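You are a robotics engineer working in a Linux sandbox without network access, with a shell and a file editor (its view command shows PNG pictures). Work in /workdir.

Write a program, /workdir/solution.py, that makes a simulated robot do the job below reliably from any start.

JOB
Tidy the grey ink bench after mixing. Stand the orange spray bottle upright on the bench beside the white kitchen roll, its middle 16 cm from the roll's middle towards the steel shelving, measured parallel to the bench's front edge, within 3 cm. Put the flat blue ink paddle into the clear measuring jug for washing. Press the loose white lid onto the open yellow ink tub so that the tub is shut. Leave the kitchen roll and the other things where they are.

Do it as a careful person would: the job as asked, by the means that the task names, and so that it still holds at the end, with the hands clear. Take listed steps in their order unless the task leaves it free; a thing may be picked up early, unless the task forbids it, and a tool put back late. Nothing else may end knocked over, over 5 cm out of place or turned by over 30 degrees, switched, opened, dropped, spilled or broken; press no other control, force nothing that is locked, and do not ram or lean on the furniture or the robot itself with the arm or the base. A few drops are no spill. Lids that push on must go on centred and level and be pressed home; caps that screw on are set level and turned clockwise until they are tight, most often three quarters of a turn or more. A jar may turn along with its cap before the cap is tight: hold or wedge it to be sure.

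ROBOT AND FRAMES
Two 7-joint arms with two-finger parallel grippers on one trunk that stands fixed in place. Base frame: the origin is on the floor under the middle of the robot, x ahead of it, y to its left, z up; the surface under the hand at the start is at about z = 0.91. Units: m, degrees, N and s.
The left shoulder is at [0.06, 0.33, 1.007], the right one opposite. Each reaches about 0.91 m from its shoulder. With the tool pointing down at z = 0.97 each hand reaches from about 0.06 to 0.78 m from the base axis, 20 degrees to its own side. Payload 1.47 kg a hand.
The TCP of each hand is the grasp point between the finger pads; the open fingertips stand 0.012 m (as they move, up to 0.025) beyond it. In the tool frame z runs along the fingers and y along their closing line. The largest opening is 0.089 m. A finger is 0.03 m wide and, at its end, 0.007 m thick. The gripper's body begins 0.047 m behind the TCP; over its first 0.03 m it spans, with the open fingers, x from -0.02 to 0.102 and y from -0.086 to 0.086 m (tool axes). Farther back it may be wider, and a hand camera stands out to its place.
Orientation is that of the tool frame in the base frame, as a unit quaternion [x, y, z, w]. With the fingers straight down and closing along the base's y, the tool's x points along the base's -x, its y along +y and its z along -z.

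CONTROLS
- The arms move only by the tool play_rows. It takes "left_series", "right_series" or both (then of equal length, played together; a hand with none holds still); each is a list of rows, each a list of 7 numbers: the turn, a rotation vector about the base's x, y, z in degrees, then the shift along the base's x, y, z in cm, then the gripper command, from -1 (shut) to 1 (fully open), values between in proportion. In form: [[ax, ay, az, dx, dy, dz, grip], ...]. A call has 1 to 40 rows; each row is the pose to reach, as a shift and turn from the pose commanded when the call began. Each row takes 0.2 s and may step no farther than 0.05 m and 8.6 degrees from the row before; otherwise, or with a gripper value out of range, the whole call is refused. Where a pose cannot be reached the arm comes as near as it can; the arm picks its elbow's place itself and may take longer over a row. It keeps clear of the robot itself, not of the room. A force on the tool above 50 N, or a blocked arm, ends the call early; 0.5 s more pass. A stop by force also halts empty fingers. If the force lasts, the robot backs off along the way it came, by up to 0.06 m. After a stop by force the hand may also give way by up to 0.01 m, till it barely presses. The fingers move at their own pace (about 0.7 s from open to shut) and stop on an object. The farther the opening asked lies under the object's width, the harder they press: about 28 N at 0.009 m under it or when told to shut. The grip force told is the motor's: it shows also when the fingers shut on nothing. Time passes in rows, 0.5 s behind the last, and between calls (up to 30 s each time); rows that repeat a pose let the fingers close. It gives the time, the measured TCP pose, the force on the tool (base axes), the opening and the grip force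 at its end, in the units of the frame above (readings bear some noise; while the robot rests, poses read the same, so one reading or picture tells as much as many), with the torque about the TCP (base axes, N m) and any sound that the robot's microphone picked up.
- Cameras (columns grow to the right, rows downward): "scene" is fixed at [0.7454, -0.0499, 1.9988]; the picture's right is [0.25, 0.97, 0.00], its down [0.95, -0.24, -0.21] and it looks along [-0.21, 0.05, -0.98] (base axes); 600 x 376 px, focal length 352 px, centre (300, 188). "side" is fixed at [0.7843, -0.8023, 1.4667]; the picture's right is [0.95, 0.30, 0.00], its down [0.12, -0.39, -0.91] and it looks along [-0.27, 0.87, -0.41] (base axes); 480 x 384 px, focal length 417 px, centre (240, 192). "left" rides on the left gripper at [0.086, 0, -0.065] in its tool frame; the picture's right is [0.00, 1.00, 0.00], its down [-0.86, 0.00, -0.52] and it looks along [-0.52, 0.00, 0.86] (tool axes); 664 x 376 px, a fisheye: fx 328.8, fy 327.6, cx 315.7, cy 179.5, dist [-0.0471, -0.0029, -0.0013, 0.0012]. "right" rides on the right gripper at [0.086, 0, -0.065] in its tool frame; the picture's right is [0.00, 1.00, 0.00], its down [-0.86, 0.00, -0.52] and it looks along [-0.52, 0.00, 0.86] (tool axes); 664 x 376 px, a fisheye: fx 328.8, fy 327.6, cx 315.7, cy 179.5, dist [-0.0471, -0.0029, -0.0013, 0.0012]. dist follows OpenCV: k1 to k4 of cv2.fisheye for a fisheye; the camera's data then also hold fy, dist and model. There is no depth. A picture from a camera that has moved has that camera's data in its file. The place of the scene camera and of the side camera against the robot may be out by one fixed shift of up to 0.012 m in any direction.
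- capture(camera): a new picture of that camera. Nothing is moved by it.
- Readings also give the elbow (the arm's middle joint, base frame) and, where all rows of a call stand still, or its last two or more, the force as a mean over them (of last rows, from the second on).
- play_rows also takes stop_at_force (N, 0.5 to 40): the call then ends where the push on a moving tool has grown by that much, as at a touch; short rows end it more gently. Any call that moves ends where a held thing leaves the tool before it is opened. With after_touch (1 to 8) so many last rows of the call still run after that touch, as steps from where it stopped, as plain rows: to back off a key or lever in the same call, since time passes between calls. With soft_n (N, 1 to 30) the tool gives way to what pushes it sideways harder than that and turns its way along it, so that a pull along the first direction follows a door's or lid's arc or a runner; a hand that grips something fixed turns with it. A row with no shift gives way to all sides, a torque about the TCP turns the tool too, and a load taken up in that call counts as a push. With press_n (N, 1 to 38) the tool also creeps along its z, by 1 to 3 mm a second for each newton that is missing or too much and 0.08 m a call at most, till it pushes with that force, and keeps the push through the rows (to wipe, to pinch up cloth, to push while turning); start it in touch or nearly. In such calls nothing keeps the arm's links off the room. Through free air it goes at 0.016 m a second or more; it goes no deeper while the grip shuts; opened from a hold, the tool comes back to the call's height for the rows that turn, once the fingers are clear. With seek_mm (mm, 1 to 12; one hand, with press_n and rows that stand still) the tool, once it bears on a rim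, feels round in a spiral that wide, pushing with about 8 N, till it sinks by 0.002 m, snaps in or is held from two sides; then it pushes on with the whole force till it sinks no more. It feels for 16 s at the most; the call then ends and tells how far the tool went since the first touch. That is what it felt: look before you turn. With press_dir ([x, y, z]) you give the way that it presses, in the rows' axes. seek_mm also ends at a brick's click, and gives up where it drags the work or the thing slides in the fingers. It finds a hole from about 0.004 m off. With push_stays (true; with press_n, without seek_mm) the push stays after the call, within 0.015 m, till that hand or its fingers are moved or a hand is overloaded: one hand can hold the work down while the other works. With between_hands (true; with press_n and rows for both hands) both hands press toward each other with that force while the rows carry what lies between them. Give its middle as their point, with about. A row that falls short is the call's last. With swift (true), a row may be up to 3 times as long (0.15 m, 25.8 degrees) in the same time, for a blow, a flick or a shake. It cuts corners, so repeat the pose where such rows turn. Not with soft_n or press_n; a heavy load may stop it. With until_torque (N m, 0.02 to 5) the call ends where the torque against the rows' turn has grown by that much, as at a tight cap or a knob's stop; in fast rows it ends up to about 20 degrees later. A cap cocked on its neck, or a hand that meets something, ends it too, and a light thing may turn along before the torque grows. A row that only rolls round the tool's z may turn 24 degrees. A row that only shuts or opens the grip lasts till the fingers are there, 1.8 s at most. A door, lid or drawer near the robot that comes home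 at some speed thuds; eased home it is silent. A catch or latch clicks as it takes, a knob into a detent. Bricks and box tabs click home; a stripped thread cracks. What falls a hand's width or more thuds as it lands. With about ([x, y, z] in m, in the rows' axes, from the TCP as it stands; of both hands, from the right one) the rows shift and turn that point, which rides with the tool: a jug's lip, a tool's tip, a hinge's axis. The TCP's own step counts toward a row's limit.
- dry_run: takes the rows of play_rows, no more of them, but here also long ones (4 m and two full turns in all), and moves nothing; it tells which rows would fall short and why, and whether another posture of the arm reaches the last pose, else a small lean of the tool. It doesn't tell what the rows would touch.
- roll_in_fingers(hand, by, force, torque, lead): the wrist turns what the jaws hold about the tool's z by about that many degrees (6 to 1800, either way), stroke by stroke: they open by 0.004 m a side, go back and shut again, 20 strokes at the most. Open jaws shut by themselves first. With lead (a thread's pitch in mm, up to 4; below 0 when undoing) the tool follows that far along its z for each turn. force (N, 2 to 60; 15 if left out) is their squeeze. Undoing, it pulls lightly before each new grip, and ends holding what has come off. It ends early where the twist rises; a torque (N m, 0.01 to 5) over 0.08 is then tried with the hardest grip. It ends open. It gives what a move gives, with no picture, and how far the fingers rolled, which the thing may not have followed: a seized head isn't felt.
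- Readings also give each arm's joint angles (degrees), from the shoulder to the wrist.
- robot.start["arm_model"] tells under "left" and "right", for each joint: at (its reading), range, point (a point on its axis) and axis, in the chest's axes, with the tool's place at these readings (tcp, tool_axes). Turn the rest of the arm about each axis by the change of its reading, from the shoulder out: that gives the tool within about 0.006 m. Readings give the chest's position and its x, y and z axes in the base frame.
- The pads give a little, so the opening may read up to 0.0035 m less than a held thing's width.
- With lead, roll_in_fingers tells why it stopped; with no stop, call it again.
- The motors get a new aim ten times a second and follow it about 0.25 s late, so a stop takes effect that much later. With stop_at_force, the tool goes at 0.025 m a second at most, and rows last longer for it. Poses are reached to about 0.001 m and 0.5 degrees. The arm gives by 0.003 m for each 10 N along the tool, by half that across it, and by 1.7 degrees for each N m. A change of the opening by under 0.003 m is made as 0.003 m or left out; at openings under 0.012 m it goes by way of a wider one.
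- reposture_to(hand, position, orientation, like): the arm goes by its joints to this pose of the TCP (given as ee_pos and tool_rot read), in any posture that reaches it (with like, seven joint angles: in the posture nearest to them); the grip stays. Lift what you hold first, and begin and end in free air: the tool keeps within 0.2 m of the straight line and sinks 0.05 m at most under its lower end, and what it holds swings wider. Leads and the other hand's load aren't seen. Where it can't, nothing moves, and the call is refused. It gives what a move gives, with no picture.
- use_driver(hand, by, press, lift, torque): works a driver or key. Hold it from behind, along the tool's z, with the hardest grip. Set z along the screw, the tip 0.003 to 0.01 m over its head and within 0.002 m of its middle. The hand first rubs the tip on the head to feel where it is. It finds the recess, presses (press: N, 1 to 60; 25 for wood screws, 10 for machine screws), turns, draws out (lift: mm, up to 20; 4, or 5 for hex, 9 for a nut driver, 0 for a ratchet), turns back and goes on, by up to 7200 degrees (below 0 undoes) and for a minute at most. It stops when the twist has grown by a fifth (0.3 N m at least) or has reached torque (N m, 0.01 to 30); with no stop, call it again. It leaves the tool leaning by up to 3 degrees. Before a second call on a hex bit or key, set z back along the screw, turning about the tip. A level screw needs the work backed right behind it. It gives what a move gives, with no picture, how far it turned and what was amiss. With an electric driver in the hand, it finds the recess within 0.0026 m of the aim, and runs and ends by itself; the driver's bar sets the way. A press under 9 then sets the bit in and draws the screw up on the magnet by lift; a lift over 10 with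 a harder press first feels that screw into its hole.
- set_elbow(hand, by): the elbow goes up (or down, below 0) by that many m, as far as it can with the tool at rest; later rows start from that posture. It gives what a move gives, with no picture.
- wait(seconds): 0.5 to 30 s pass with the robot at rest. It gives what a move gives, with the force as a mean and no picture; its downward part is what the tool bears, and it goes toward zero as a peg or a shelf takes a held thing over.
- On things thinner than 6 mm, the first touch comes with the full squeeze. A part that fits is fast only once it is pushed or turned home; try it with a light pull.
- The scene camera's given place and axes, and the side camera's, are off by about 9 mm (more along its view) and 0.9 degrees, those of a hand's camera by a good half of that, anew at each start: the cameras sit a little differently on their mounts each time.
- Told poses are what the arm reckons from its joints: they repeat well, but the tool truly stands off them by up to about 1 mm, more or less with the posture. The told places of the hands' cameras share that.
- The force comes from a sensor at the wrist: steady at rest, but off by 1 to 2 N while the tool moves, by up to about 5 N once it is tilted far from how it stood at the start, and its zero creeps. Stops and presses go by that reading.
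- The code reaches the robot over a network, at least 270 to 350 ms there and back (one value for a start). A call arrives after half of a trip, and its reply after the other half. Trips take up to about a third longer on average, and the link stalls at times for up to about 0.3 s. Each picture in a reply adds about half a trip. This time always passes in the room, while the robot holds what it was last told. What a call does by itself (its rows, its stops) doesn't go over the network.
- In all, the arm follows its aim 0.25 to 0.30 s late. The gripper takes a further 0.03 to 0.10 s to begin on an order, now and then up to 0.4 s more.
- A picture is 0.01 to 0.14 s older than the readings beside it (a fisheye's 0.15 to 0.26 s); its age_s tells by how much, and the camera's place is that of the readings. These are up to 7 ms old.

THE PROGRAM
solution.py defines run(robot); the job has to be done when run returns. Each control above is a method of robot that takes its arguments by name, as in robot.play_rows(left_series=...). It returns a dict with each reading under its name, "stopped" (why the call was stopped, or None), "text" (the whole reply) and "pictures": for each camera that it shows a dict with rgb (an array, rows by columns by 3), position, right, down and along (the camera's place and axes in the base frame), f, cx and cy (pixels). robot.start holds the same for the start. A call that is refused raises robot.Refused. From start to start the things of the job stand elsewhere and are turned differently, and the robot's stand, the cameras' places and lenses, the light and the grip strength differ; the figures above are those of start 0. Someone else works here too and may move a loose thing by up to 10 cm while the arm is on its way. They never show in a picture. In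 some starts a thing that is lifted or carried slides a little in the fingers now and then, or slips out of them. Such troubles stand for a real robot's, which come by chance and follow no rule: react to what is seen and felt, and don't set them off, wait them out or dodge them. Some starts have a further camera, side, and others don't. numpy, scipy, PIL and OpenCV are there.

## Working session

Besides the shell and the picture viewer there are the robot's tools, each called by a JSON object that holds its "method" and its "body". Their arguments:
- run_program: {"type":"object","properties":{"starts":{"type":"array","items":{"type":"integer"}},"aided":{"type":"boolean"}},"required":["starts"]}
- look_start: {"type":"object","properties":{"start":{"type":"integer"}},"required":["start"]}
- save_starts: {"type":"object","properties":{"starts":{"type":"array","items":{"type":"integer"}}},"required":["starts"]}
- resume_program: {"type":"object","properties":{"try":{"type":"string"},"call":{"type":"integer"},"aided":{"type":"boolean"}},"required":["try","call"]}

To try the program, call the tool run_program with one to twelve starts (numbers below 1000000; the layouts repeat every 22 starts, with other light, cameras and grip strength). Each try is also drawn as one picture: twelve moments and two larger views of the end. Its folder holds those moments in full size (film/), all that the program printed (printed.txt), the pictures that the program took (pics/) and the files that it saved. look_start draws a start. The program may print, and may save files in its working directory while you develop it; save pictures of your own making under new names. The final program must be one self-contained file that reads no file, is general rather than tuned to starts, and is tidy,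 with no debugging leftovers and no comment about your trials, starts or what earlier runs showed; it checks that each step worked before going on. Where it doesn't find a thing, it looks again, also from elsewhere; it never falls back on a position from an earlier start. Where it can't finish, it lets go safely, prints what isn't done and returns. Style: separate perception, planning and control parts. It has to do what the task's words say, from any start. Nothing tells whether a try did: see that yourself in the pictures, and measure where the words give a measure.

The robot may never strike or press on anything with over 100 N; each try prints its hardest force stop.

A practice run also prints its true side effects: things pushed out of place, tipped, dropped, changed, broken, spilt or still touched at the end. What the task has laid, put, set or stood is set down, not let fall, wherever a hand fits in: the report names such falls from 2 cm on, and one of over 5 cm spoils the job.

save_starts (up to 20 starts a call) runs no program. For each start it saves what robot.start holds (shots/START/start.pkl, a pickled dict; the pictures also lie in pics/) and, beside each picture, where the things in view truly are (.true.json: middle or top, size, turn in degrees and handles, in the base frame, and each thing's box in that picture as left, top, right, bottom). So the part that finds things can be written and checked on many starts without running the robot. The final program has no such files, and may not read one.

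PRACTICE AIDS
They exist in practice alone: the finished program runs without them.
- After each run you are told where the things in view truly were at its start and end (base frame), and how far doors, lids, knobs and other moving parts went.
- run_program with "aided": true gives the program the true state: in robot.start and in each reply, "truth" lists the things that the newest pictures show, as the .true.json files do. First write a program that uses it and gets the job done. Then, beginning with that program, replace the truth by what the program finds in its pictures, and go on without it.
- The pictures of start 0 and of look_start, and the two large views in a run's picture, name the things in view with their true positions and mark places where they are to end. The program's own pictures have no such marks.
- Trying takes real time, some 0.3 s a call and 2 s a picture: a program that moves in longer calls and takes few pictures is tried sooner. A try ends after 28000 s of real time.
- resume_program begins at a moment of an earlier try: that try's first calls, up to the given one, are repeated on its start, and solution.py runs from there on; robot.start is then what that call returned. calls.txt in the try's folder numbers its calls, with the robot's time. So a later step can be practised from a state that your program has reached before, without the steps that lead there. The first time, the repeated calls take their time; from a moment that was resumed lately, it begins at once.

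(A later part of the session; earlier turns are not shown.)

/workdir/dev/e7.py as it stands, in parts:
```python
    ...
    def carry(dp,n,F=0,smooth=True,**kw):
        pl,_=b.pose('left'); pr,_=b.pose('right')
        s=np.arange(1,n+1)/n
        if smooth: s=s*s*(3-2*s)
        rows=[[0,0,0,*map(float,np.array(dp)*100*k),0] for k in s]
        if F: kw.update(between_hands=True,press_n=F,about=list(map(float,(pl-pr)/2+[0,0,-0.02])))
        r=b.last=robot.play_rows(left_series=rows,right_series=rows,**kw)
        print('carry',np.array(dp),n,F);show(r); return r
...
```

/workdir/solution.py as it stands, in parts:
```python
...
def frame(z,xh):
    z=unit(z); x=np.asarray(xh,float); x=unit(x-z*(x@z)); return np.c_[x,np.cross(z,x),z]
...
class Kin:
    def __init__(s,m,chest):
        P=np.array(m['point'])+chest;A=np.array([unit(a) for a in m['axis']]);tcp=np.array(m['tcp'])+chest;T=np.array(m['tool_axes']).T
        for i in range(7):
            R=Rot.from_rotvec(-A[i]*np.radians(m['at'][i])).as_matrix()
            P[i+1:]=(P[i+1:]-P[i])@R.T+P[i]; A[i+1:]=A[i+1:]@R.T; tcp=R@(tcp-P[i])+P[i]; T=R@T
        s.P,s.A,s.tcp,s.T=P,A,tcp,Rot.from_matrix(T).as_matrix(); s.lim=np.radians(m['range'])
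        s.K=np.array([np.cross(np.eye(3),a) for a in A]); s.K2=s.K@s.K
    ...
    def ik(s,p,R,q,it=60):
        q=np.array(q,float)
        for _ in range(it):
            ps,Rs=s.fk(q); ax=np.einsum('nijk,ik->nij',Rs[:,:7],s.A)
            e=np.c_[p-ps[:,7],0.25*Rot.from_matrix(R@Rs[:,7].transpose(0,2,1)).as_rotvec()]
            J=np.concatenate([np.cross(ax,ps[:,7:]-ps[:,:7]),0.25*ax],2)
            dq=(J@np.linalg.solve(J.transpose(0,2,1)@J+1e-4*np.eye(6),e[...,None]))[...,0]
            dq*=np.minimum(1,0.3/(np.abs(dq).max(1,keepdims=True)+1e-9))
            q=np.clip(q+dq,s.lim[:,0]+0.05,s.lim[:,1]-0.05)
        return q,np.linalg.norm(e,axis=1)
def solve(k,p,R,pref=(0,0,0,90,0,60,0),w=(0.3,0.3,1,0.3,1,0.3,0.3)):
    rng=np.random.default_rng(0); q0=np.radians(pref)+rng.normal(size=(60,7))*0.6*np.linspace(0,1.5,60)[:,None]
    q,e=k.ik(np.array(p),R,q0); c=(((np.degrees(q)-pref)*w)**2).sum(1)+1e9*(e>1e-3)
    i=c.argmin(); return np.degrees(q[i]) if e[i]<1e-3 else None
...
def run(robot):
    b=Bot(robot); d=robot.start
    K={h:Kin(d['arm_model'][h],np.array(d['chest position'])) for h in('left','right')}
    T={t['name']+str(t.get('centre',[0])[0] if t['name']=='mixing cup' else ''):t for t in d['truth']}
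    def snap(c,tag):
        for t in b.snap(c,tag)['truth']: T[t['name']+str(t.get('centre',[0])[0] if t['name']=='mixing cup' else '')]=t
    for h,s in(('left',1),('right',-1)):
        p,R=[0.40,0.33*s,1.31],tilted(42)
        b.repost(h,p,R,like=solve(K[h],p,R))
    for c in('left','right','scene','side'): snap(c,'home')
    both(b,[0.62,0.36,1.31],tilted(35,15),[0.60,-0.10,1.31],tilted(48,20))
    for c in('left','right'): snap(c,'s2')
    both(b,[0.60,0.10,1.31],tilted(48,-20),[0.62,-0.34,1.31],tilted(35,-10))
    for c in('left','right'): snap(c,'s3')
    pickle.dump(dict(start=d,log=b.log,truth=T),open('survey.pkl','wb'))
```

View /workdir/dev/m1.png

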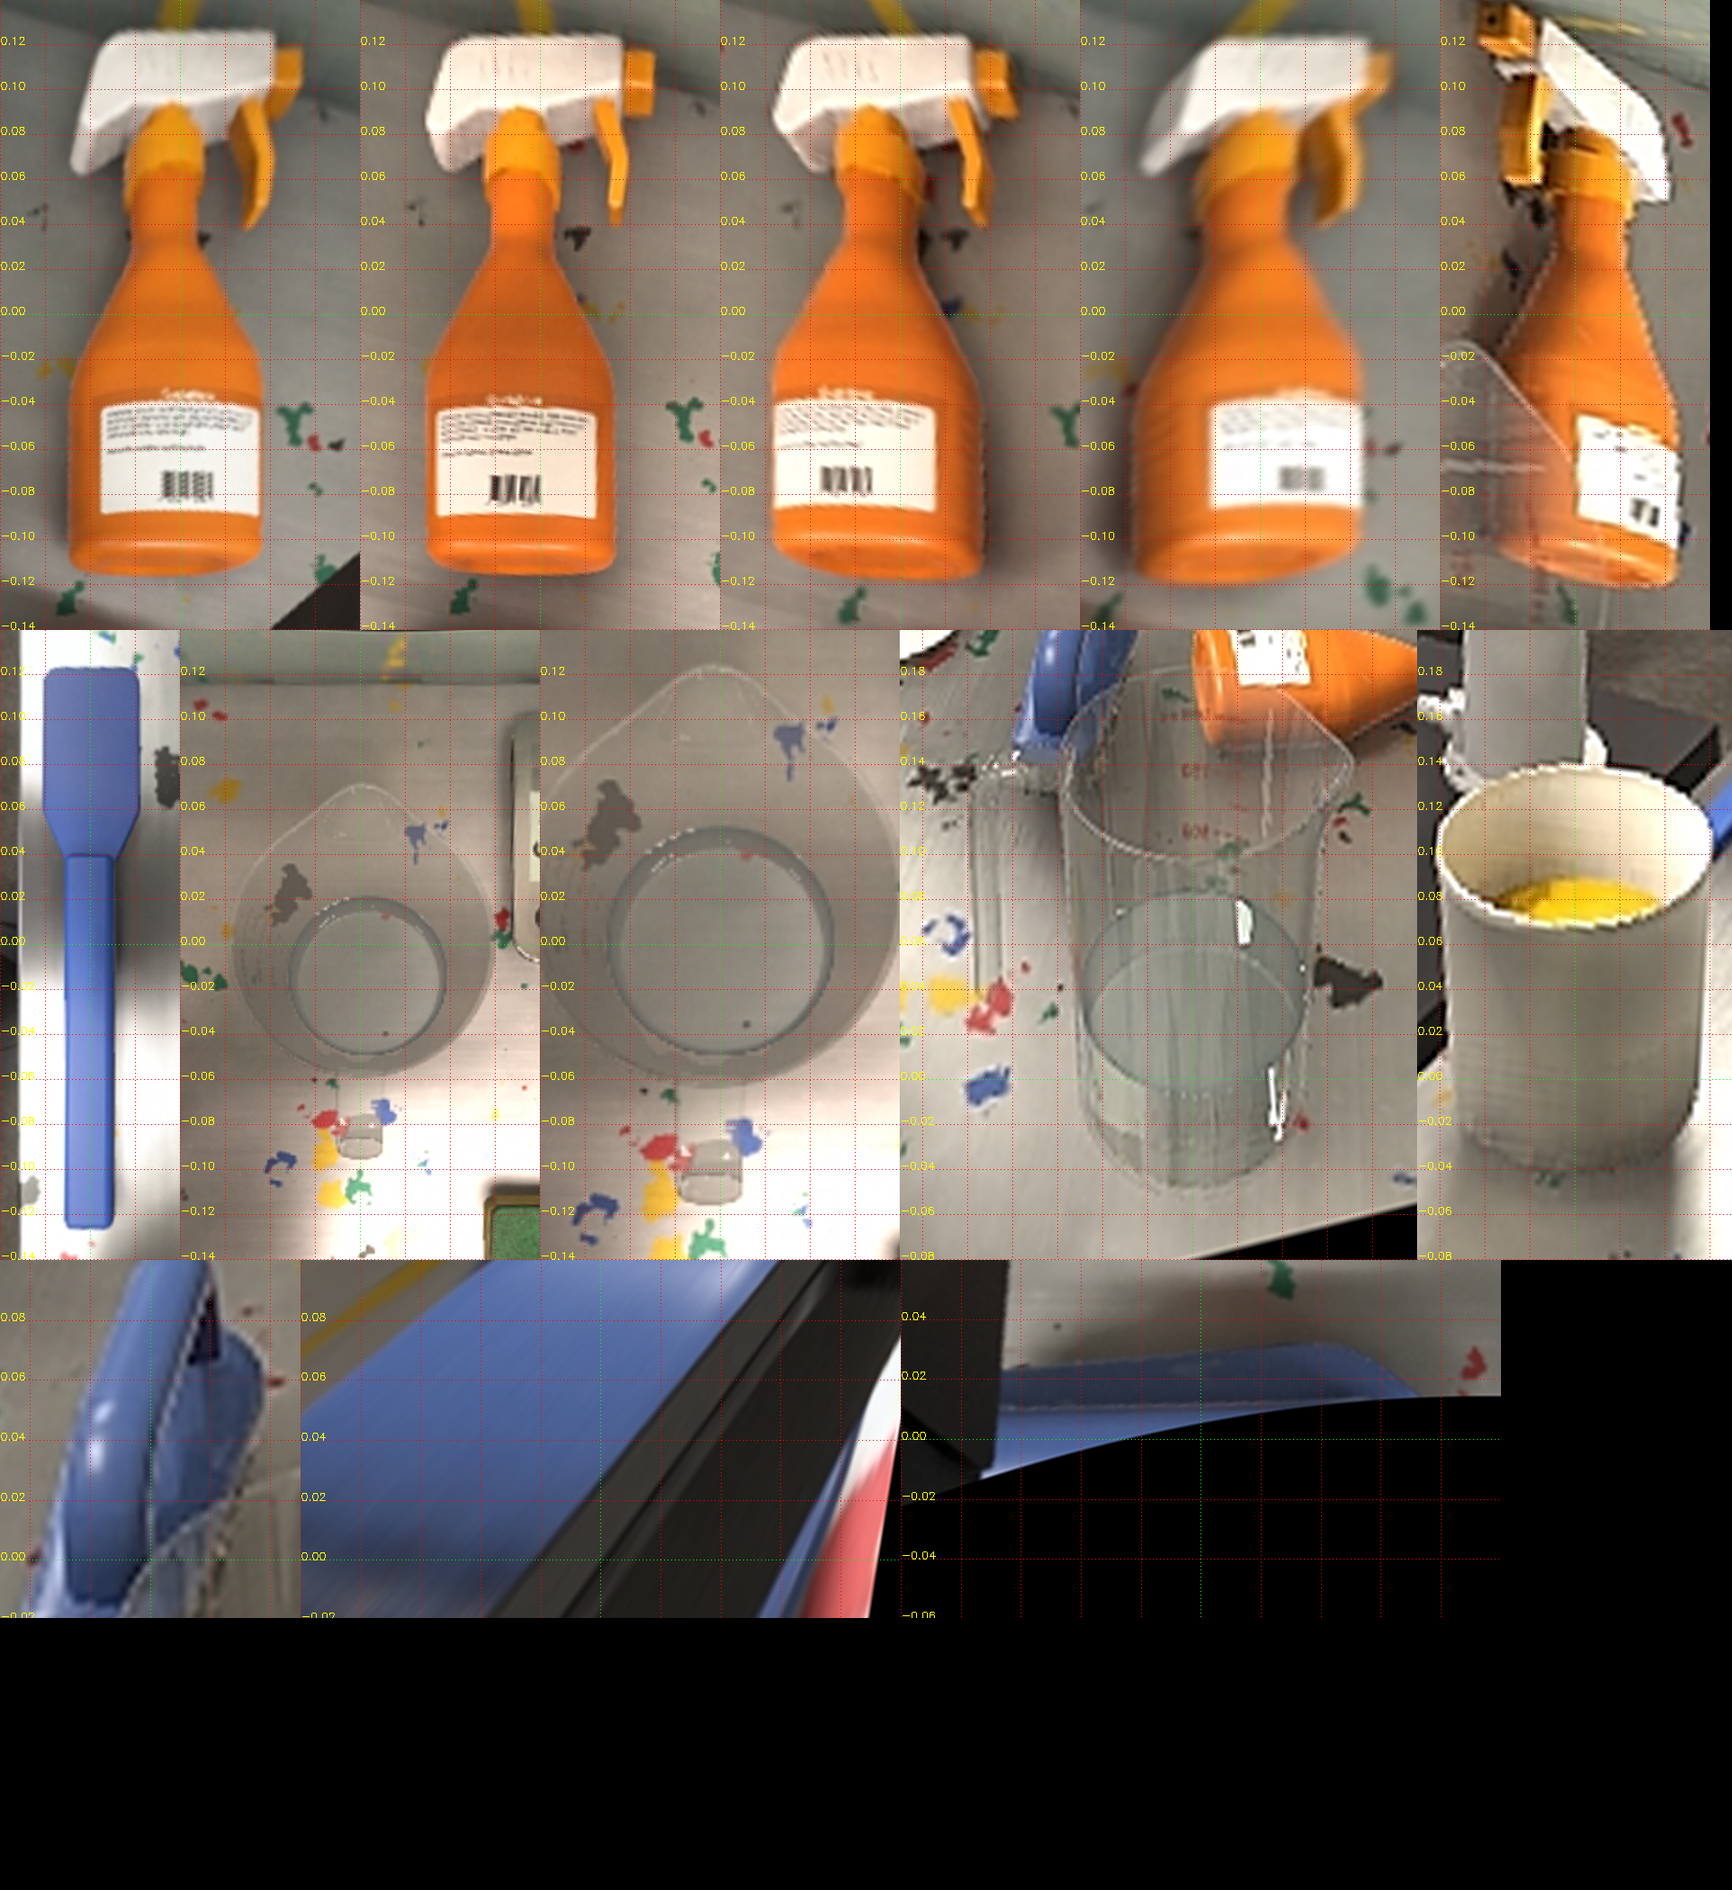

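```bash
mkdir -p /workdir/src; cd /workdir/src
cat > p0_geometry.py <<'E'
"""Tidy the ink bench: stand the spray bottle beside the kitchen roll, put the
paddle into the measuring jug and press the lid onto the ink tub.

The file has five parts: geometry, perception, planning, control and the job.
Lengths are in metres, angles in radians, poses are 4 x 4 matrices in the base
frame, and most functions work on whole arrays of points or poses at once.
"""
import itertools
from typing import NamedTuple

import cv2
import numpy as np
from scipy.optimize import least_squares
from scipy.spatial.transform import Rotation

# =============================================================================
# Geometry: poses, the shapes of the things and the shape of the robot
# =============================================================================

X, Y, Z = np.eye(3)
DEG = np.pi / 180
HANDS = ("left", "right")
OTHER = {"left": "right", "right": "left"}
SIDE = {"left": 1.0, "right": -1.0}
BENCH = 0.91
OPEN = 0.0887


class Setback(Exception):
    """A step did not go as planned and has to be thought through again."""


def norm(vectors):
    return np.sqrt(np.einsum("...i,...i->...", vectors, vectors))


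def unit(vectors):
    vectors = np.asarray(vectors, float)
    return vectors / (norm(vectors)[..., None] + 1e-12)


def rotation(vectors):
    """Rotation matrices from rotation vectors."""
    vectors = np.asarray(vectors, float)
    matrices = Rotation.from_rotvec(vectors.reshape(-1, 3)).as_matrix()
    return matrices.reshape(vectors.shape + (3,))


def rotation_vector(matrices):
    vectors = Rotation.from_matrix(matrices.reshape(-1, 3, 3)).as_rotvec()
    return vectors.reshape(matrices.shape[:-1])


def about(axis, angles):
    return rotation(np.multiply.outer(angles, axis))


def axes_from(z, x):
    """The frame with this z axis whose x axis lies nearest to the given one."""
    z, x = np.broadcast_arrays(unit(z), np.asarray(x, float))
    y = unit(np.cross(z, x))
    return np.stack([np.cross(y, z), y, z], -1)


def pose(position=(0, 0, 0), axes=np.eye(3)):
    position = np.asarray(position, float)
    count = np.broadcast_shapes(position.shape[:-1], axes.shape[:-2])
    result = np.zeros(count + (4, 4))
    result[..., :3, :3], result[..., :3, 3], result[..., 3, 3] = axes, position, 1
    return result


def place_of(poses):
    return poses[..., :3, 3]


def axes_of(poses):
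    return poses[..., :3, :3]


def shifted(poses, by):
    return pose(place_of(poses) + by, axes_of(poses))


def backed(poses, by):
    """Tool poses drawn back along the fingers."""
    return shifted(poses, -by * poses[..., :3, 2])


def inverse(poses):
    return np.linalg.inv(poses)


def transform(poses, points):
    """Points (..., n, 3) given in the frames of poses (..., 4, 4)."""
    return points @ axes_of(poses).swapaxes(-1, -2) + place_of(poses)[..., None, :]


def seen_from(one_pose, points):
    return (points - place_of(one_pose)) @ axes_of(one_pose)


def on_bench(x, y, yaw=0.0):
    return pose(np.stack(np.broadcast_arrays(x, y, BENCH), -1), about(Z, yaw))


# Each shape is a signed distance in the thing's own frame. Round things and the
# brush have their origin on the bench. The bottle's z runs from foot to head and
# its x towards the trigger; the paddle's x runs from its middle to the blade.

TUB_RADIUS, TUB_HEIGHT = 0.061, 0.107
LID_RADIUS, LID_HEIGHT = 0.065, 0.0095
ROLL_RADIUS, ROLL_HEIGHT = 0.056, 0.23
JUG_RADIUS, JUG_HEIGHT, JUG_FLOOR = 0.058, 0.145, 0.006
PADDLE_HALF, PADDLE_THICKNESS, HANDLE_WIDTH = 0.125, 0.012, 0.022
BOTTLE_PROFILE = np.array([  # height, half width, half thickness
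    (0.000, 0.0385, 0.0235), (0.005, 0.0415, 0.0260), (0.078, 0.0415, 0.0260),
    (0.090, 0.0390, 0.0250), (0.112, 0.0290, 0.0210), (0.144, 0.0140, 0.0140),
    (0.166, 0.0140, 0.0140), (0.168, 0.0170, 0.0170), (0.190, 0.0170, 0.0170)])


def combine(*sides):
    """Signed distance from the signed distances along perpendicular directions."""
    sides = np.array(np.broadcast_arrays(*sides))
    outside = np.sqrt((np.maximum(sides, 0) ** 2).sum(0))
    return outside + np.minimum(sides.max(0), 0)


def box(points, low, high, rounding=0.0):
    return combine(*(np.abs(points[..., i] - (low[i] + high[i]) / 2)
                     - (high[i] - low[i]) / 2 + rounding for i in range(3))) - rounding


def pot(points, foot_radius, top_radius, height):
    x, y, z = np.moveaxis(points, -1, 0)
    radius = np.interp(z, (0, height), (foot_radius, top_radius))
    return combine(np.hypot(x, y) - radius, np.abs(z - height / 2) - height / 2)


def bottle_body(points):
    x, y, z = np.moveaxis(points, -1, 0)
    heights, widths, depths = BOTTLE_PROFILE.T
    a, b = np.interp(z, heights, widths), np.interp(z, heights, depths)
    level = np.hypot(x / a, y / b) + 1e-9
    side = (level - 1) * level / (np.hypot(x / a ** 2, y / b ** 2) + 1e-7)
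    return combine(side, np.abs(z - heights[-1] / 2) - heights[-1] / 2)


def bottle_orange(points):
    trigger = box(points, (0.037, -0.007, 0.154), (0.046, 0.007, 0.195), 0.002)
    nozzle = box(points, (0.046, -0.009, 0.200), (0.058, 0.009, 0.220), 0.002)
    return np.minimum(bottle_body(points), np.minimum(trigger, nozzle))


def bottle_shape(points):
    head = box(points, (-0.042, -0.015, 0.186), (0.046, 0.015, 0.225), 0.004)
    return np.minimum(bottle_orange(points), head)


def paddle_shape(points):
    x, y, z = np.moveaxis(points, -1, 0)
    handle = box(points, (-PADDLE_HALF, -0.011, -0.006), (0.04, 0.011, 0.006), 0.002)
    width = np.interp(x, (0.04, 0.06), (0.011, 0.022))
    blade = combine(np.abs(x - 0.0825) - 0.0425, np.abs(y) - width, np.abs(z) - 0.002)
    return np.minimum(handle, blade)


def brush_shape(points):
    block = box(points, (-0.081, -0.031, 0.0), (0.081, 0.031, 0.040), 0.012)
    handle = box(points, (-0.068, -0.015, 0.0), (0.068, 0.015, 0.084), 0.012)
    return np.minimum(block, handle)


def jug_shape(points):
    body = pot(points, 0.050, JUG_RADIUS + 0.002, JUG_HEIGHT)
    handle_and_spout = box(points, (-0.072, -0.014, 0.125), (0.102, 0.014, JUG_HEIGHT))
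    grip = box(points, (0.08, -0.014, 0.04), (0.102, 0.014, JUG_HEIGHT))
    return np.minimum(body, np.minimum(handle_and_spout, grip))


SHAPES = {
    "bottle": bottle_shape,
    "paddle": paddle_shape,
    "brush": brush_shape,
    "jug": jug_shape,
    "tub": lambda points: pot(points, 0.055, TUB_RADIUS, TUB_HEIGHT),
    "lid": lambda points: pot(points, LID_RADIUS, LID_RADIUS, LID_HEIGHT),
    "roll": lambda points: pot(points, ROLL_RADIUS, ROLL_RADIUS, ROLL_HEIGHT),
}

# Balls (x, y, z, radius) that cover what a hand may carry.
LOAD_BALLS = {
    "bottle": np.array(
        [(x, 0, z, 0.028) for x in (-0.016, 0.016) for z in (0.02, 0.05, 0.08)]
        + [(0, 0, 0.12, 0.026), (0, 0, 0.16, 0.02), (0.042, 0, 0.165, 0.013)]
        + [(x, 0, 0.207, 0.021) for x in (-0.026, 0.008, 0.042)]),
    "paddle": np.array(
        [(x, 0, 0, 0.012) for x in np.arange(-0.115, 0.06, 0.03)]
        + [(x, y, 0, 0.012) for x in (0.08, 0.115) for y in (-0.012, 0.012)]),
}

# Balls (joint, x, y, z, radius) round the right arm's links; the left mirrors them.
LINK_BALLS = np.array([
    (0, 0, 0, -0.1, 0.06), (0, 0, 0, 0, 0.065),
    (1, 0, 0.09, 0, 0.06), (1, 0, 0.09, 0.08, 0.06), (1, 0, 0, 0.12, 0.06),
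    (1, 0, 0, 0.2, 0.06), (2, 0, 0, -0.04, 0.06), (2, 0.0525, 0, 0, 0.065),
    (3, 0, -0.07, 0, 0.06), (3, -0.04, -0.07, 0.07, 0.06), (3, -0.0775, 0, 0.1, 0.055),
    (3, -0.0775, 0, 0.16, 0.055), (4, 0, 0, -0.13, 0.055), (4, 0, 0.035, -0.07, 0.055),
    (4, 0, 0.06, 0, 0.052), (5, 0, 0, 0, 0.052), (5, -0.076, 0, -0.012, 0.05),
    (5, -0.076, 0, 0.045, 0.05)])
FINGER_BALLS = 12


def fingertip_reach(opening):
    """How far the fingertips stand beyond the TCP."""
    return np.interp(opening, (0, 0.022, 0.045, 0.067, OPEN),
                     (0.0246, 0.0256, 0.024, 0.020, 0.0125))


def hand_balls(opening):
    """Balls round the gripper in the tool frame, those of the fingers first."""
    tip, half = fingertip_reach(opening), opening / 2
    balls = [(x * (0.015 - radius), y * (half + radius), tip - back, radius)
             for back, radius in ((0.004, 0.004), (0.02, 0.008), (0.04, 0.01))
             for x in (-1, 1) for y in (-1, 1)]
    for y in (-1, 1):
        balls += [(0, y * (half + 0.018), tip - 0.056, 0.017),
                  (0, y * (0.047 + 0.62 * half), tip - 0.078, 0.016),
                  (0, y * 0.028, -0.071, 0.028), (0, y * 0.024, -0.105, 0.035),
                  (0, y * 0.018, -0.15, 0.042)]
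    balls += [(-0.042, 0, -0.097, 0.022), (-0.042, 0, -0.113, 0.022),
              (0.09, 0, -0.078, 0.026), (0.064, 0, -0.115, 0.026)]
    return np.array(balls)


class Arm:
    """Kinematics of one arm, for many postures at once."""

    def __init__(self, hand, start):
        model = start["arm_model"][hand]
        chest = pose(start["chest position"], np.array(start["chest axes"]).T)
        points = transform(chest, np.array(model["point"] + [model["tcp"]]))
        axes = unit(model["axis"]) @ axes_of(chest).T
        tool = axes_of(chest) @ np.array(model["tool_axes"]).T
        for i, reading in enumerate(model["at"]):
            undo = rotation(-axes[i] * reading * DEG)
            points[i + 1:] = (points[i + 1:] - points[i]) @ undo.T + points[i]
            axes[i + 1:] = axes[i + 1:] @ undo.T
            tool = undo @ tool
        self.shoulder, self.links, self.axes = points[0], np.diff(points, axis=0), axes
        self.tool = axes_from(tool[:, 2], tool[:, 0])
        self.cross = np.cross(np.eye(3), axes[:, None])
        self.limits = np.array(model["range"]).T * DEG
        self.link_balls = LINK_BALLS * (1, 1, -SIDE[hand], 1, 1)

    def frames(self, joints):
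        """Places (n, 8, 3) and axes (n, 8, 3, 3) of the seven joints and the tool."""
        sin, cos = np.sin(joints)[..., None, None], np.cos(joints)[..., None, None]
        turns = np.eye(3) + sin * self.cross + (1 - cos) * (self.cross @ self.cross)
        places, axes = [np.tile(self.shoulder, (len(joints), 1))], [turns[:, 0]]
        for i in range(7):
            places.append(places[-1] + axes[-1] @ self.links[i])
            axes.append(axes[-1] @ (turns[:, i + 1] if i < 6 else self.tool))
        return np.stack(places, 1), np.stack(axes, 1)

    def follow(self, joints, paths):
        """Joints (n, k, 7) with which the controller would track tool paths
        (n, k, 4, 4), moving them as little as it can, and by how much it misses."""
        joints = np.broadcast_to(joints, (len(paths), 7))
        postures, misses = [], []
        for targets in paths.swapaxes(0, 1):
            for _ in range(3):
                places, axes = self.frames(joints)
                turn = np.cross(axes[:, 7], axes_of(targets), axis=1).sum(2) / 2
                error = np.hstack([place_of(targets) - places[:, 7], 0.25 * turn])
                spin = np.einsum("nijk,ik->nij", axes[:, :7], self.axes)
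                sweep = np.cross(spin, places[:, 7:] - places[:, :7])
                jacobian = np.concatenate([sweep, 0.25 * spin], 2)
                gram = jacobian.swapaxes(1, 2) @ jacobian + 2e-5 * np.eye(6)
                step = (jacobian @ np.linalg.solve(gram, error[..., None]))[..., 0]
                joints = joints + step / np.maximum(1, norm(step) / 0.5)[:, None]
            postures.append(joints)
            misses.append(norm(error))
        return np.stack(postures, 1), np.stack(misses, 1)

    def balls(self, joints, opening):
        """Centres (n, m, 3) and radii (m) of the balls round the hand, then the arm."""
        places, axes = self.frames(joints)
        hand = hand_balls(opening)
        balls = np.vstack([hand, self.link_balls[:, 1:]])
        link = np.r_[np.full(len(hand), 7), self.link_balls[:, 0]].astype(int)
        offsets = np.einsum("nmij,mj->nmi", axes[:, link], balls[:, :3])
        return places[:, link] + offsets, balls[:, 3]


class Scene:
    """What is known of the bench and of the things on it."""

    def __init__(self):
        self.things = {}
        self.front = self.wall = self.end = None

    def distance(self, points, skip=()):
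        """How far points are from the furniture and the things, the bench top apart."""
        x, y, z = np.moveaxis(points, -1, 0)
        if self.front is None:
            return np.minimum(combine(0.2 - x, z - BENCH - ROLL_HEIGHT - 0.03), 0.82 - x)
        shelving = combine(self.front + 0.15 - x, y - self.end)
        sundries = combine(self.front - x, y - self.end - 0.27, z - BENCH - 0.095)
        result = np.minimum(self.wall - x, np.minimum(shelving, sundries))
        for name, where in self.things.items():
            if name not in skip:
                near = norm(points - place_of(where)) < 0.36
                gaps = SHAPES[name](seen_from(where, points[near]))
                result[near] = np.minimum(result[near], gaps)
        return result

    def inset(self, points):
        """How far inside the bench's outline points lie, seen from above."""
        x, y = points[..., 0], points[..., 1]
        return np.minimum(np.minimum(x - self.front, self.wall - x), y - self.end)
E
cat > p2a_paths.py <<'E'


# =============================================================================
# Planning: paths, grasps and places, rated on a model of the whole robot
# =============================================================================

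BLOCKED = 1000.0
EASY_POSTURE = np.array([0, -46, 0, 115, 0, 69, 0]) * DEG


def reaching(position, tilt, yaw=0.0):
    """Tool pose with the fingers raised forward from straight down, camera on top."""
    return pose(position, about(Z, yaw) @ about(Y, -tilt) @ axes_from(-Z, X))


def ready_pose(hand):
    return reaching((0.40, 0.33 * SIDE[hand], 1.31), 42 * DEG)


def blend(start, end, share, long_way=False):
    """Orientations (n, k, 3, 3) between two: the tool's axis swings over by the
    shortest way while the tool twists about it, the short or the long way round."""
    normal = np.cross(start[..., 2], end[..., 2])
    angle = np.arctan2(norm(normal), (start[..., 2] * end[..., 2]).sum(-1))
    swing = unit(normal) * angle[..., None]
    rest = (rotation(swing) @ start).swapaxes(-1, -2) @ end
    twist = np.arctan2(rest[..., 1, 0], rest[..., 0, 0])
    twist = twist - 2 * np.pi * np.sign(twist) * long_way
    swung = rotation(swing[..., None, :] * share[..., None]) @ start[..., None, :, :]
    return swung @ about(Z, twist[..., None] * share)


def line(start, end, steps=4):
    """Straight paths (..., steps, 4, 4) that begin one step after the start."""
    share = np.arange(1, steps + 1) / steps
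    first, last = place_of(start)[..., None, :], place_of(end)[..., None, :]
    return pose(first + (last - first) * share[:, None],
                blend(axes_of(start), axes_of(end), share))


def curves(start, ends, random, steps=22):
    """One randomly arched path from the start to each of the ends."""
    count = len(ends)
    time = np.arange(1, steps + 1) / steps
    share = (time + (1 - np.cos(np.pi * time)) / 2)[:, None] / 2
    spread = random.uniform(0, 1, (count, 1))
    first, last = place_of(start), place_of(ends)
    knots = [np.broadcast_to(first, last.shape)]
    for along in (1 / 3, 2 / 3):
        knot = first + (last - first) * along * random.uniform(0.3, 1.4, (count, 1))
        knots.append(knot + spread * random.normal((0, 0, 0.13), 0.1, (count, 3)))
    weights = (1 - share) ** (3, 2, 1, 0) * share ** (0, 1, 2, 3) * (1, 3, 3, 1)
    places = weights @ np.stack(knots + [last], 1)
    begin, finish = random.uniform(0, 0.35, (2, count, 1)) * spread
    turned = np.clip((share.T - begin) / (1 - begin - finish), 0, 1)
    bow = spread * random.normal(0, 0.3, (count, 3))
    axes = blend(axes_of(start), axes_of(ends), turned, random.random(count) < 0.3)
    return pose(places, rotation(bow[:, None] * np.sin(np.pi * share)) @ axes)


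class Leg(NamedTuple):
    """A stretch of motion, as alternative tool paths (n, k, 4, 4)."""
    paths: np.ndarray
    opening: float
    skip: tuple = ()          # things that are no obstacle to it
    load: np.ndarray = None   # balls round what is carried, in the tool frame
    low: bool = False         # the fingers are meant to come down to the bench


class Planner:
    """Finds motions for one arm at a time, given the scene and the robot's state."""

    def __init__(self, state, scene):
        self.state, self.scene, self.arms = state, scene, state.arms
        self.random = np.random.default_rng(0)

    def body(self, hand, joints, leg):
        """Centres (n, k, m, 3) and radii of the balls round the arm and its load."""
        centres, radii = self.arms[hand].balls(joints.reshape(-1, 7), leg.opening)
        centres = centres.reshape(joints.shape[:2] + (-1, 3))
        if leg.load is not None:
            centres = np.concatenate([centres, transform(leg.paths, leg.load[:, :3])], 2)
            radii = np.r_[radii, leg.load[:, 3]]
        return centres, radii

    def gaps(self, centres, radii, leg, other_arm):
        """The room (n, k) round a body at each step of its paths."""
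        first_link = len(hand_balls(0))
        gaps = self.scene.distance(centres, leg.skip)
        above = centres[..., 2] - BENCH
        above[..., first_link:first_link + 2] = 1.0
        if leg.low:
            fingers = above[..., :FINGER_BALLS]
            fingers[fingers > radii[:FINGER_BALLS] - 0.001] = 1.0
        gaps = np.minimum(np.minimum(gaps, above), norm(centres[..., :2]) - 0.06) - radii
        gaps = gaps.min(-1)
        if other_arm is not None:
            other, sizes = other_arm
            for i in range(FINGER_BALLS - 4, len(sizes)):
                apart = norm(centres - other[..., i, None, :]) - radii - sizes[i]
                gaps = np.minimum(gaps, apart.min(-1) - 0.005)
        return gaps

    def strain(self, hand, start, joints, misses):
        """Cost of joint paths: their length, and nearness to limits and singularities."""
        low, high = self.arms[hand].limits
        margin = np.minimum(joints - low, high - joints)
        margin[..., 3] = np.minimum(joints[..., 3] - 15 * DEG, 162 * DEG - joints[..., 3])
        margin = margin.min((1, 2))
        start = np.broadcast_to(start, joints[:, 0].shape)[:, None]
        steps = np.diff(joints, axis=1, prepend=start)
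        straight_wrist = np.exp(-(joints[..., 5] / (12 * DEG)) ** 2).mean(1)
        twisted = (joints[:, -1, [2, 4]] ** 2).sum(1)
        cost = (0.08 * norm(steps).sum(1) + 0.3 * (steps ** 2).sum(2).max(1) + 0.1 * twisted
                + straight_wrist + np.exp(-np.maximum(margin, 0) / (8 * DEG)))
        return cost + BLOCKED * ((misses.max(1) > 0.002) | (margin < 3 * DEG))

    def rate(self, hand, start, leg, alone=False, least=0.0):
        """End postures and costs of a leg's paths; less room than least blocks one."""
        joints, misses = self.arms[hand].follow(start, leg.paths)
        cost = self.strain(hand, start, joints, misses)
        able = cost < BLOCKED
        if able.any():
            leg = leg._replace(paths=leg.paths[able])
            centres, radii = self.body(hand, joints[able], leg)
            other = None if alone else self.state.balls(OTHER[hand])
            gaps = self.gaps(centres, radii, leg, other)
            crowding = np.exp(-np.maximum(gaps, 0) / 0.012)
            cost[able] += 2 * (crowding.max(1) + crowding.mean(1))
            cost[able] += BLOCKED * (gaps.min(1) < least)
            if leg.load is not None:
                load = centres[:, :, -len(leg.load):]
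                outside = np.maximum(0.05 - self.scene.inset(load.mean(2)), 0)
                height = load[..., 2].min(2) - BENCH
                cost[able] += 40 * outside.mean(1) + 4 * height.mean(1)
        return joints[:, -1], cost

    def room_now(self, hand, leg):
        leg = leg._replace(paths=self.state.pose(hand)[None, None])
        centres, radii = self.body(hand, self.state.joints(hand)[None, None], leg)
        return self.gaps(centres, radii, leg, self.state.balls(OTHER[hand])).min()

    def route(self, hand, ends, skip=(), load=None, then=(), costs=0.0, tries=160):
        """The best path through free air to one of the ends, and that end's index.
        The legs in then, which hold one path for each end, must be possible after it."""
        ends = ends.reshape(-1, 4, 4)
        leg = Leg(None, self.state.opening(hand), skip, load)
        least = min(self.room_now(hand, leg) - 0.002, 0.003)
        for count in (tries, 3 * tries):
            chosen = np.arange(count) % len(ends)
            paths = curves(self.state.pose(hand), ends[chosen], self.random)
            joints, cost = self.rate(hand, self.state.joints(hand),
                                     leg._replace(paths=paths), least=least)
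            cost += np.broadcast_to(costs, len(ends))[chosen]
            for later in then:
                later = later._replace(paths=later.paths.reshape(len(ends), -1, 4, 4)[chosen])
                joints, more = self.rate(hand, joints, later)
                cost += more
            best = cost.argmin()
            if cost[best] < BLOCKED:
                return paths[best], chosen[best]
        raise Setback(f"there is no free way for the {hand} hand")
E
cat > p3a_state.py <<'E'


# =============================================================================
# Control: the robot's readings and its motions
# =============================================================================

class Driver:
    """Plays tool paths on the robot and keeps its latest readings."""

    def __init__(self, robot):
        self.robot, self.reply = robot, robot.start
        self.arms = {hand: Arm(hand, robot.start) for hand in HANDS}
        self.asked = {hand: OPEN for hand in HANDS}

    def pose(self, hand):
        axes = Rotation.from_quat(self.reply[f"{hand}_tool_rot"]).as_matrix()
        return pose(self.reply[f"{hand}_ee_pos"], axes)

    def joints(self, hand):
        return np.array(self.reply[f"{hand}_joint angles"]) * DEG

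    def opening(self, hand):
        return self.reply[f"{hand}_gripper_width"]

    def force(self, hand):
        return np.array(self.reply.get(f"{hand}_mean force", self.reply[f"{hand}_force"]))

    def balls(self, hand):
        centres, radii = self.arms[hand].balls(self.joints(hand)[None], self.opening(hand))
        return centres[0], radii

    def rows(self, hand, path):
        now = self.pose(hand)
        turns = rotation_vector(axes_of(path) @ axes_of(now).T) / DEG
        shifts = (place_of(path) - place_of(now)) * 100
        grips = np.full(len(path), 2 * self.asked[hand] / OPEN - 1)
        return np.c_[turns, shifts, grips].tolist()

    def subdivided(self, paths, pace):
        """The hands' paths with poses put in between, so that no row is too long."""
        starts = {hand: np.concatenate([self.pose(hand)[None], path[:-1]])
                  for hand, path in paths.items()}
        counts = 1
        for hand, path in paths.items():
            moves = inverse(starts[hand]) @ path
            size = np.maximum(norm(place_of(moves)) / 0.04,
                              norm(rotation_vector(axes_of(moves))) / (7.5 * DEG))
            counts = np.maximum(counts, np.ceil(size / pace).astype(int))
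        return {hand: np.concatenate([line(*piece) for piece in zip(starts[hand], path, counts)])
                for hand, path in paths.items()}

    def play(self, paths, pace=1.0, **options):
        """Move the hands along their paths; tells whether they got to the end."""
        paths = self.subdivided({hand: path.reshape(-1, 4, 4) for hand, path in paths.items()},
                                pace)
        length = len(next(iter(paths.values())))
        for part in np.array_split(np.arange(length), -(-length // 40)):
            series = {f"{hand}_series": self.rows(hand, path[part]) for hand, path in paths.items()}
            self.reply = self.robot.play_rows(**series, **options)
            if self.reply["stopped"] or any("out of reach" in key for key in self.reply):
                return False
        return True

    def move(self, hand, path, pace=1.0):
        if not self.play({hand: path}, pace):
            raise Setback(f"the {hand} hand was held up: {self.reply['stopped'] or 'out of reach'}")
E
cat > ../dev/e9.py <<'E'

import pickle,time
def run(robot):
    d=Driver(robot); sc=Scene(); pl=Planner(d,sc); log=[]; T={}
    def note(tr):
        for t in tr: T[t['name']+str(t.get('centre',[0])[0] if t['name']=='mixing cup' else '')]=t
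    note(robot.start['truth'])
    def snap(c,tag):
        if c not in robot.start['pictures']: return
        r=robot.capture(camera=c); note(r['truth']); log.append((tag,c,r['pictures'][c],{k:v for k,v in d.reply.items() if k not in('pictures','truth','arm_model')}))
    def go(h,P):
        t=time.time(); path,_=pl.route(h,P); t=time.time()-t
        q,_=d.arms[h].follow(d.joints(h),path[None]); d.move(h,path)
        print(h,'%.1f'%t,np.round(d.joints(h)/DEG).astype(int),'dq %.0f'%np.abs((d.joints(h)-q[0,-1])/DEG).max(),d.reply['time_s'])
    for h in HANDS: go(h,ready_pose(h))
    for c in('left','right','scene','side'): snap(c,'home')
    go('left',reaching([0.58,0.36,1.31],35*DEG,15*DEG)); go('right',reaching([0.58,-0.10,1.31],48*DEG,20*DEG))
    for c in('left','right'): snap(c,'s2')
    go('right',reaching([0.58,-0.32,1.31],35*DEG,-10*DEG)); go('left',reaching([0.58,0.10,1.31],48*DEG,-20*DEG))
    for c in('left','right'): snap(c,'s3')
    go('left',reaching([0.36,0.40,1.31],30*DEG,-10*DEG)); go('right',reaching([0.36,0.0,1.26],25*DEG,45*DEG))
    for c in('left','right','side'): snap(c,'s4')
    pickle.dump(dict(start=robot.start,log=log,truth=T),open('survey.pkl','wb'))
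E
cd /workdir; cat src/p0_geometry.py src/p2a_paths.py src/p3a_state.py dev/e9.py > solution.py
cat > dev/t.py <<'E'
import sys,pickle,time; sys.path.insert(0,'/workdir')
from solution import *
class R: pass
for s in range(0,22,3):
    r=R(); r.start=pickle.load(open(f'shots/{s}/start.pkl','rb'))
    d=Driver(r); pl=Planner(d,Scene())
    for h in HANDS:
        t=time.time()
        try:
            p,_=pl.route(h,ready_pose(h)); q,m=d.arms[h].follow(d.joints(h),p[None]); print(s,h,np.round(q[0,-1]/DEG),m.max(),time.time()-t)
        except Setback as e: print(s,h,e,pl.room_now(h,Leg(None,OPEN)))
E
python3 dev/t.py
```

```text
0 left [ -7. -46.   3. 115.   5.  69.  -4.] 8.949878364303508e-07 0.06467080116271973
0 right [ 20. -47.  -8. 115. -15.  71.  12.] 8.357432075621714e-07 0.09612703323364258
3 left [ 16. -47.  -7. 115. -12.  70.  10.] 6.558994978777634e-07 0.06082940101623535
3 right [ -5. -46.   2. 115.   4.  69.  -3.] 1.4785253380621444e-06 0.05908036231994629
6 left [  1. -46.  -1. 115.  -1.  69.   1.] 7.811758680450789e-07 0.05937480926513672
6 right [ -4. -46.   2. 115.   3.  69.  -2.] 1.0488375340602882e-06 0.08659505844116211
9 left [ 14. -46.  -6. 115. -10.  70.   8.] 6.038962266933608e-07 0.08753824234008789
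9 right [ 17. -47.  -7. 115. -13.  70.  10.] 5.896008198371893e-07 0.0921635627746582
12 left [ -4. -46.   2. 115.   3.  69.  -2.] 8.019234483910289e-07 0.06026911735534668
12 right [ -2. -46.   1. 115.   2.  69.  -1.] 1.5949712805808568e-06 0.08376145362854004
15 left [ 13. -46.  -5. 115.  -9.  70.   7.] 6.70327812713819e-07 0.05863475799560547
15 right [  1. -46.  -0. 115.  -1.  69.   0.] 3.7523070008709972e-06 0.0803983211517334
18 left [ 15. -46.  -6. 115. -11.  70.   9.] 6.224478177431883e-07 0.05989885330200195
18 right [ -3. -46.   1. 115.   2.  69.  -2.] 1.0914171537106493e-06 0.09021186828613281
21 left [ 12. -46.  -5. 115.  -9.  69.   7.] 7.565500819269131e-07 0.09092092514038086
21 right [ -5. -46.   2. 115.   4.  69.  -3.] 1.8067051780594741e-06 0.08622479438781738
```

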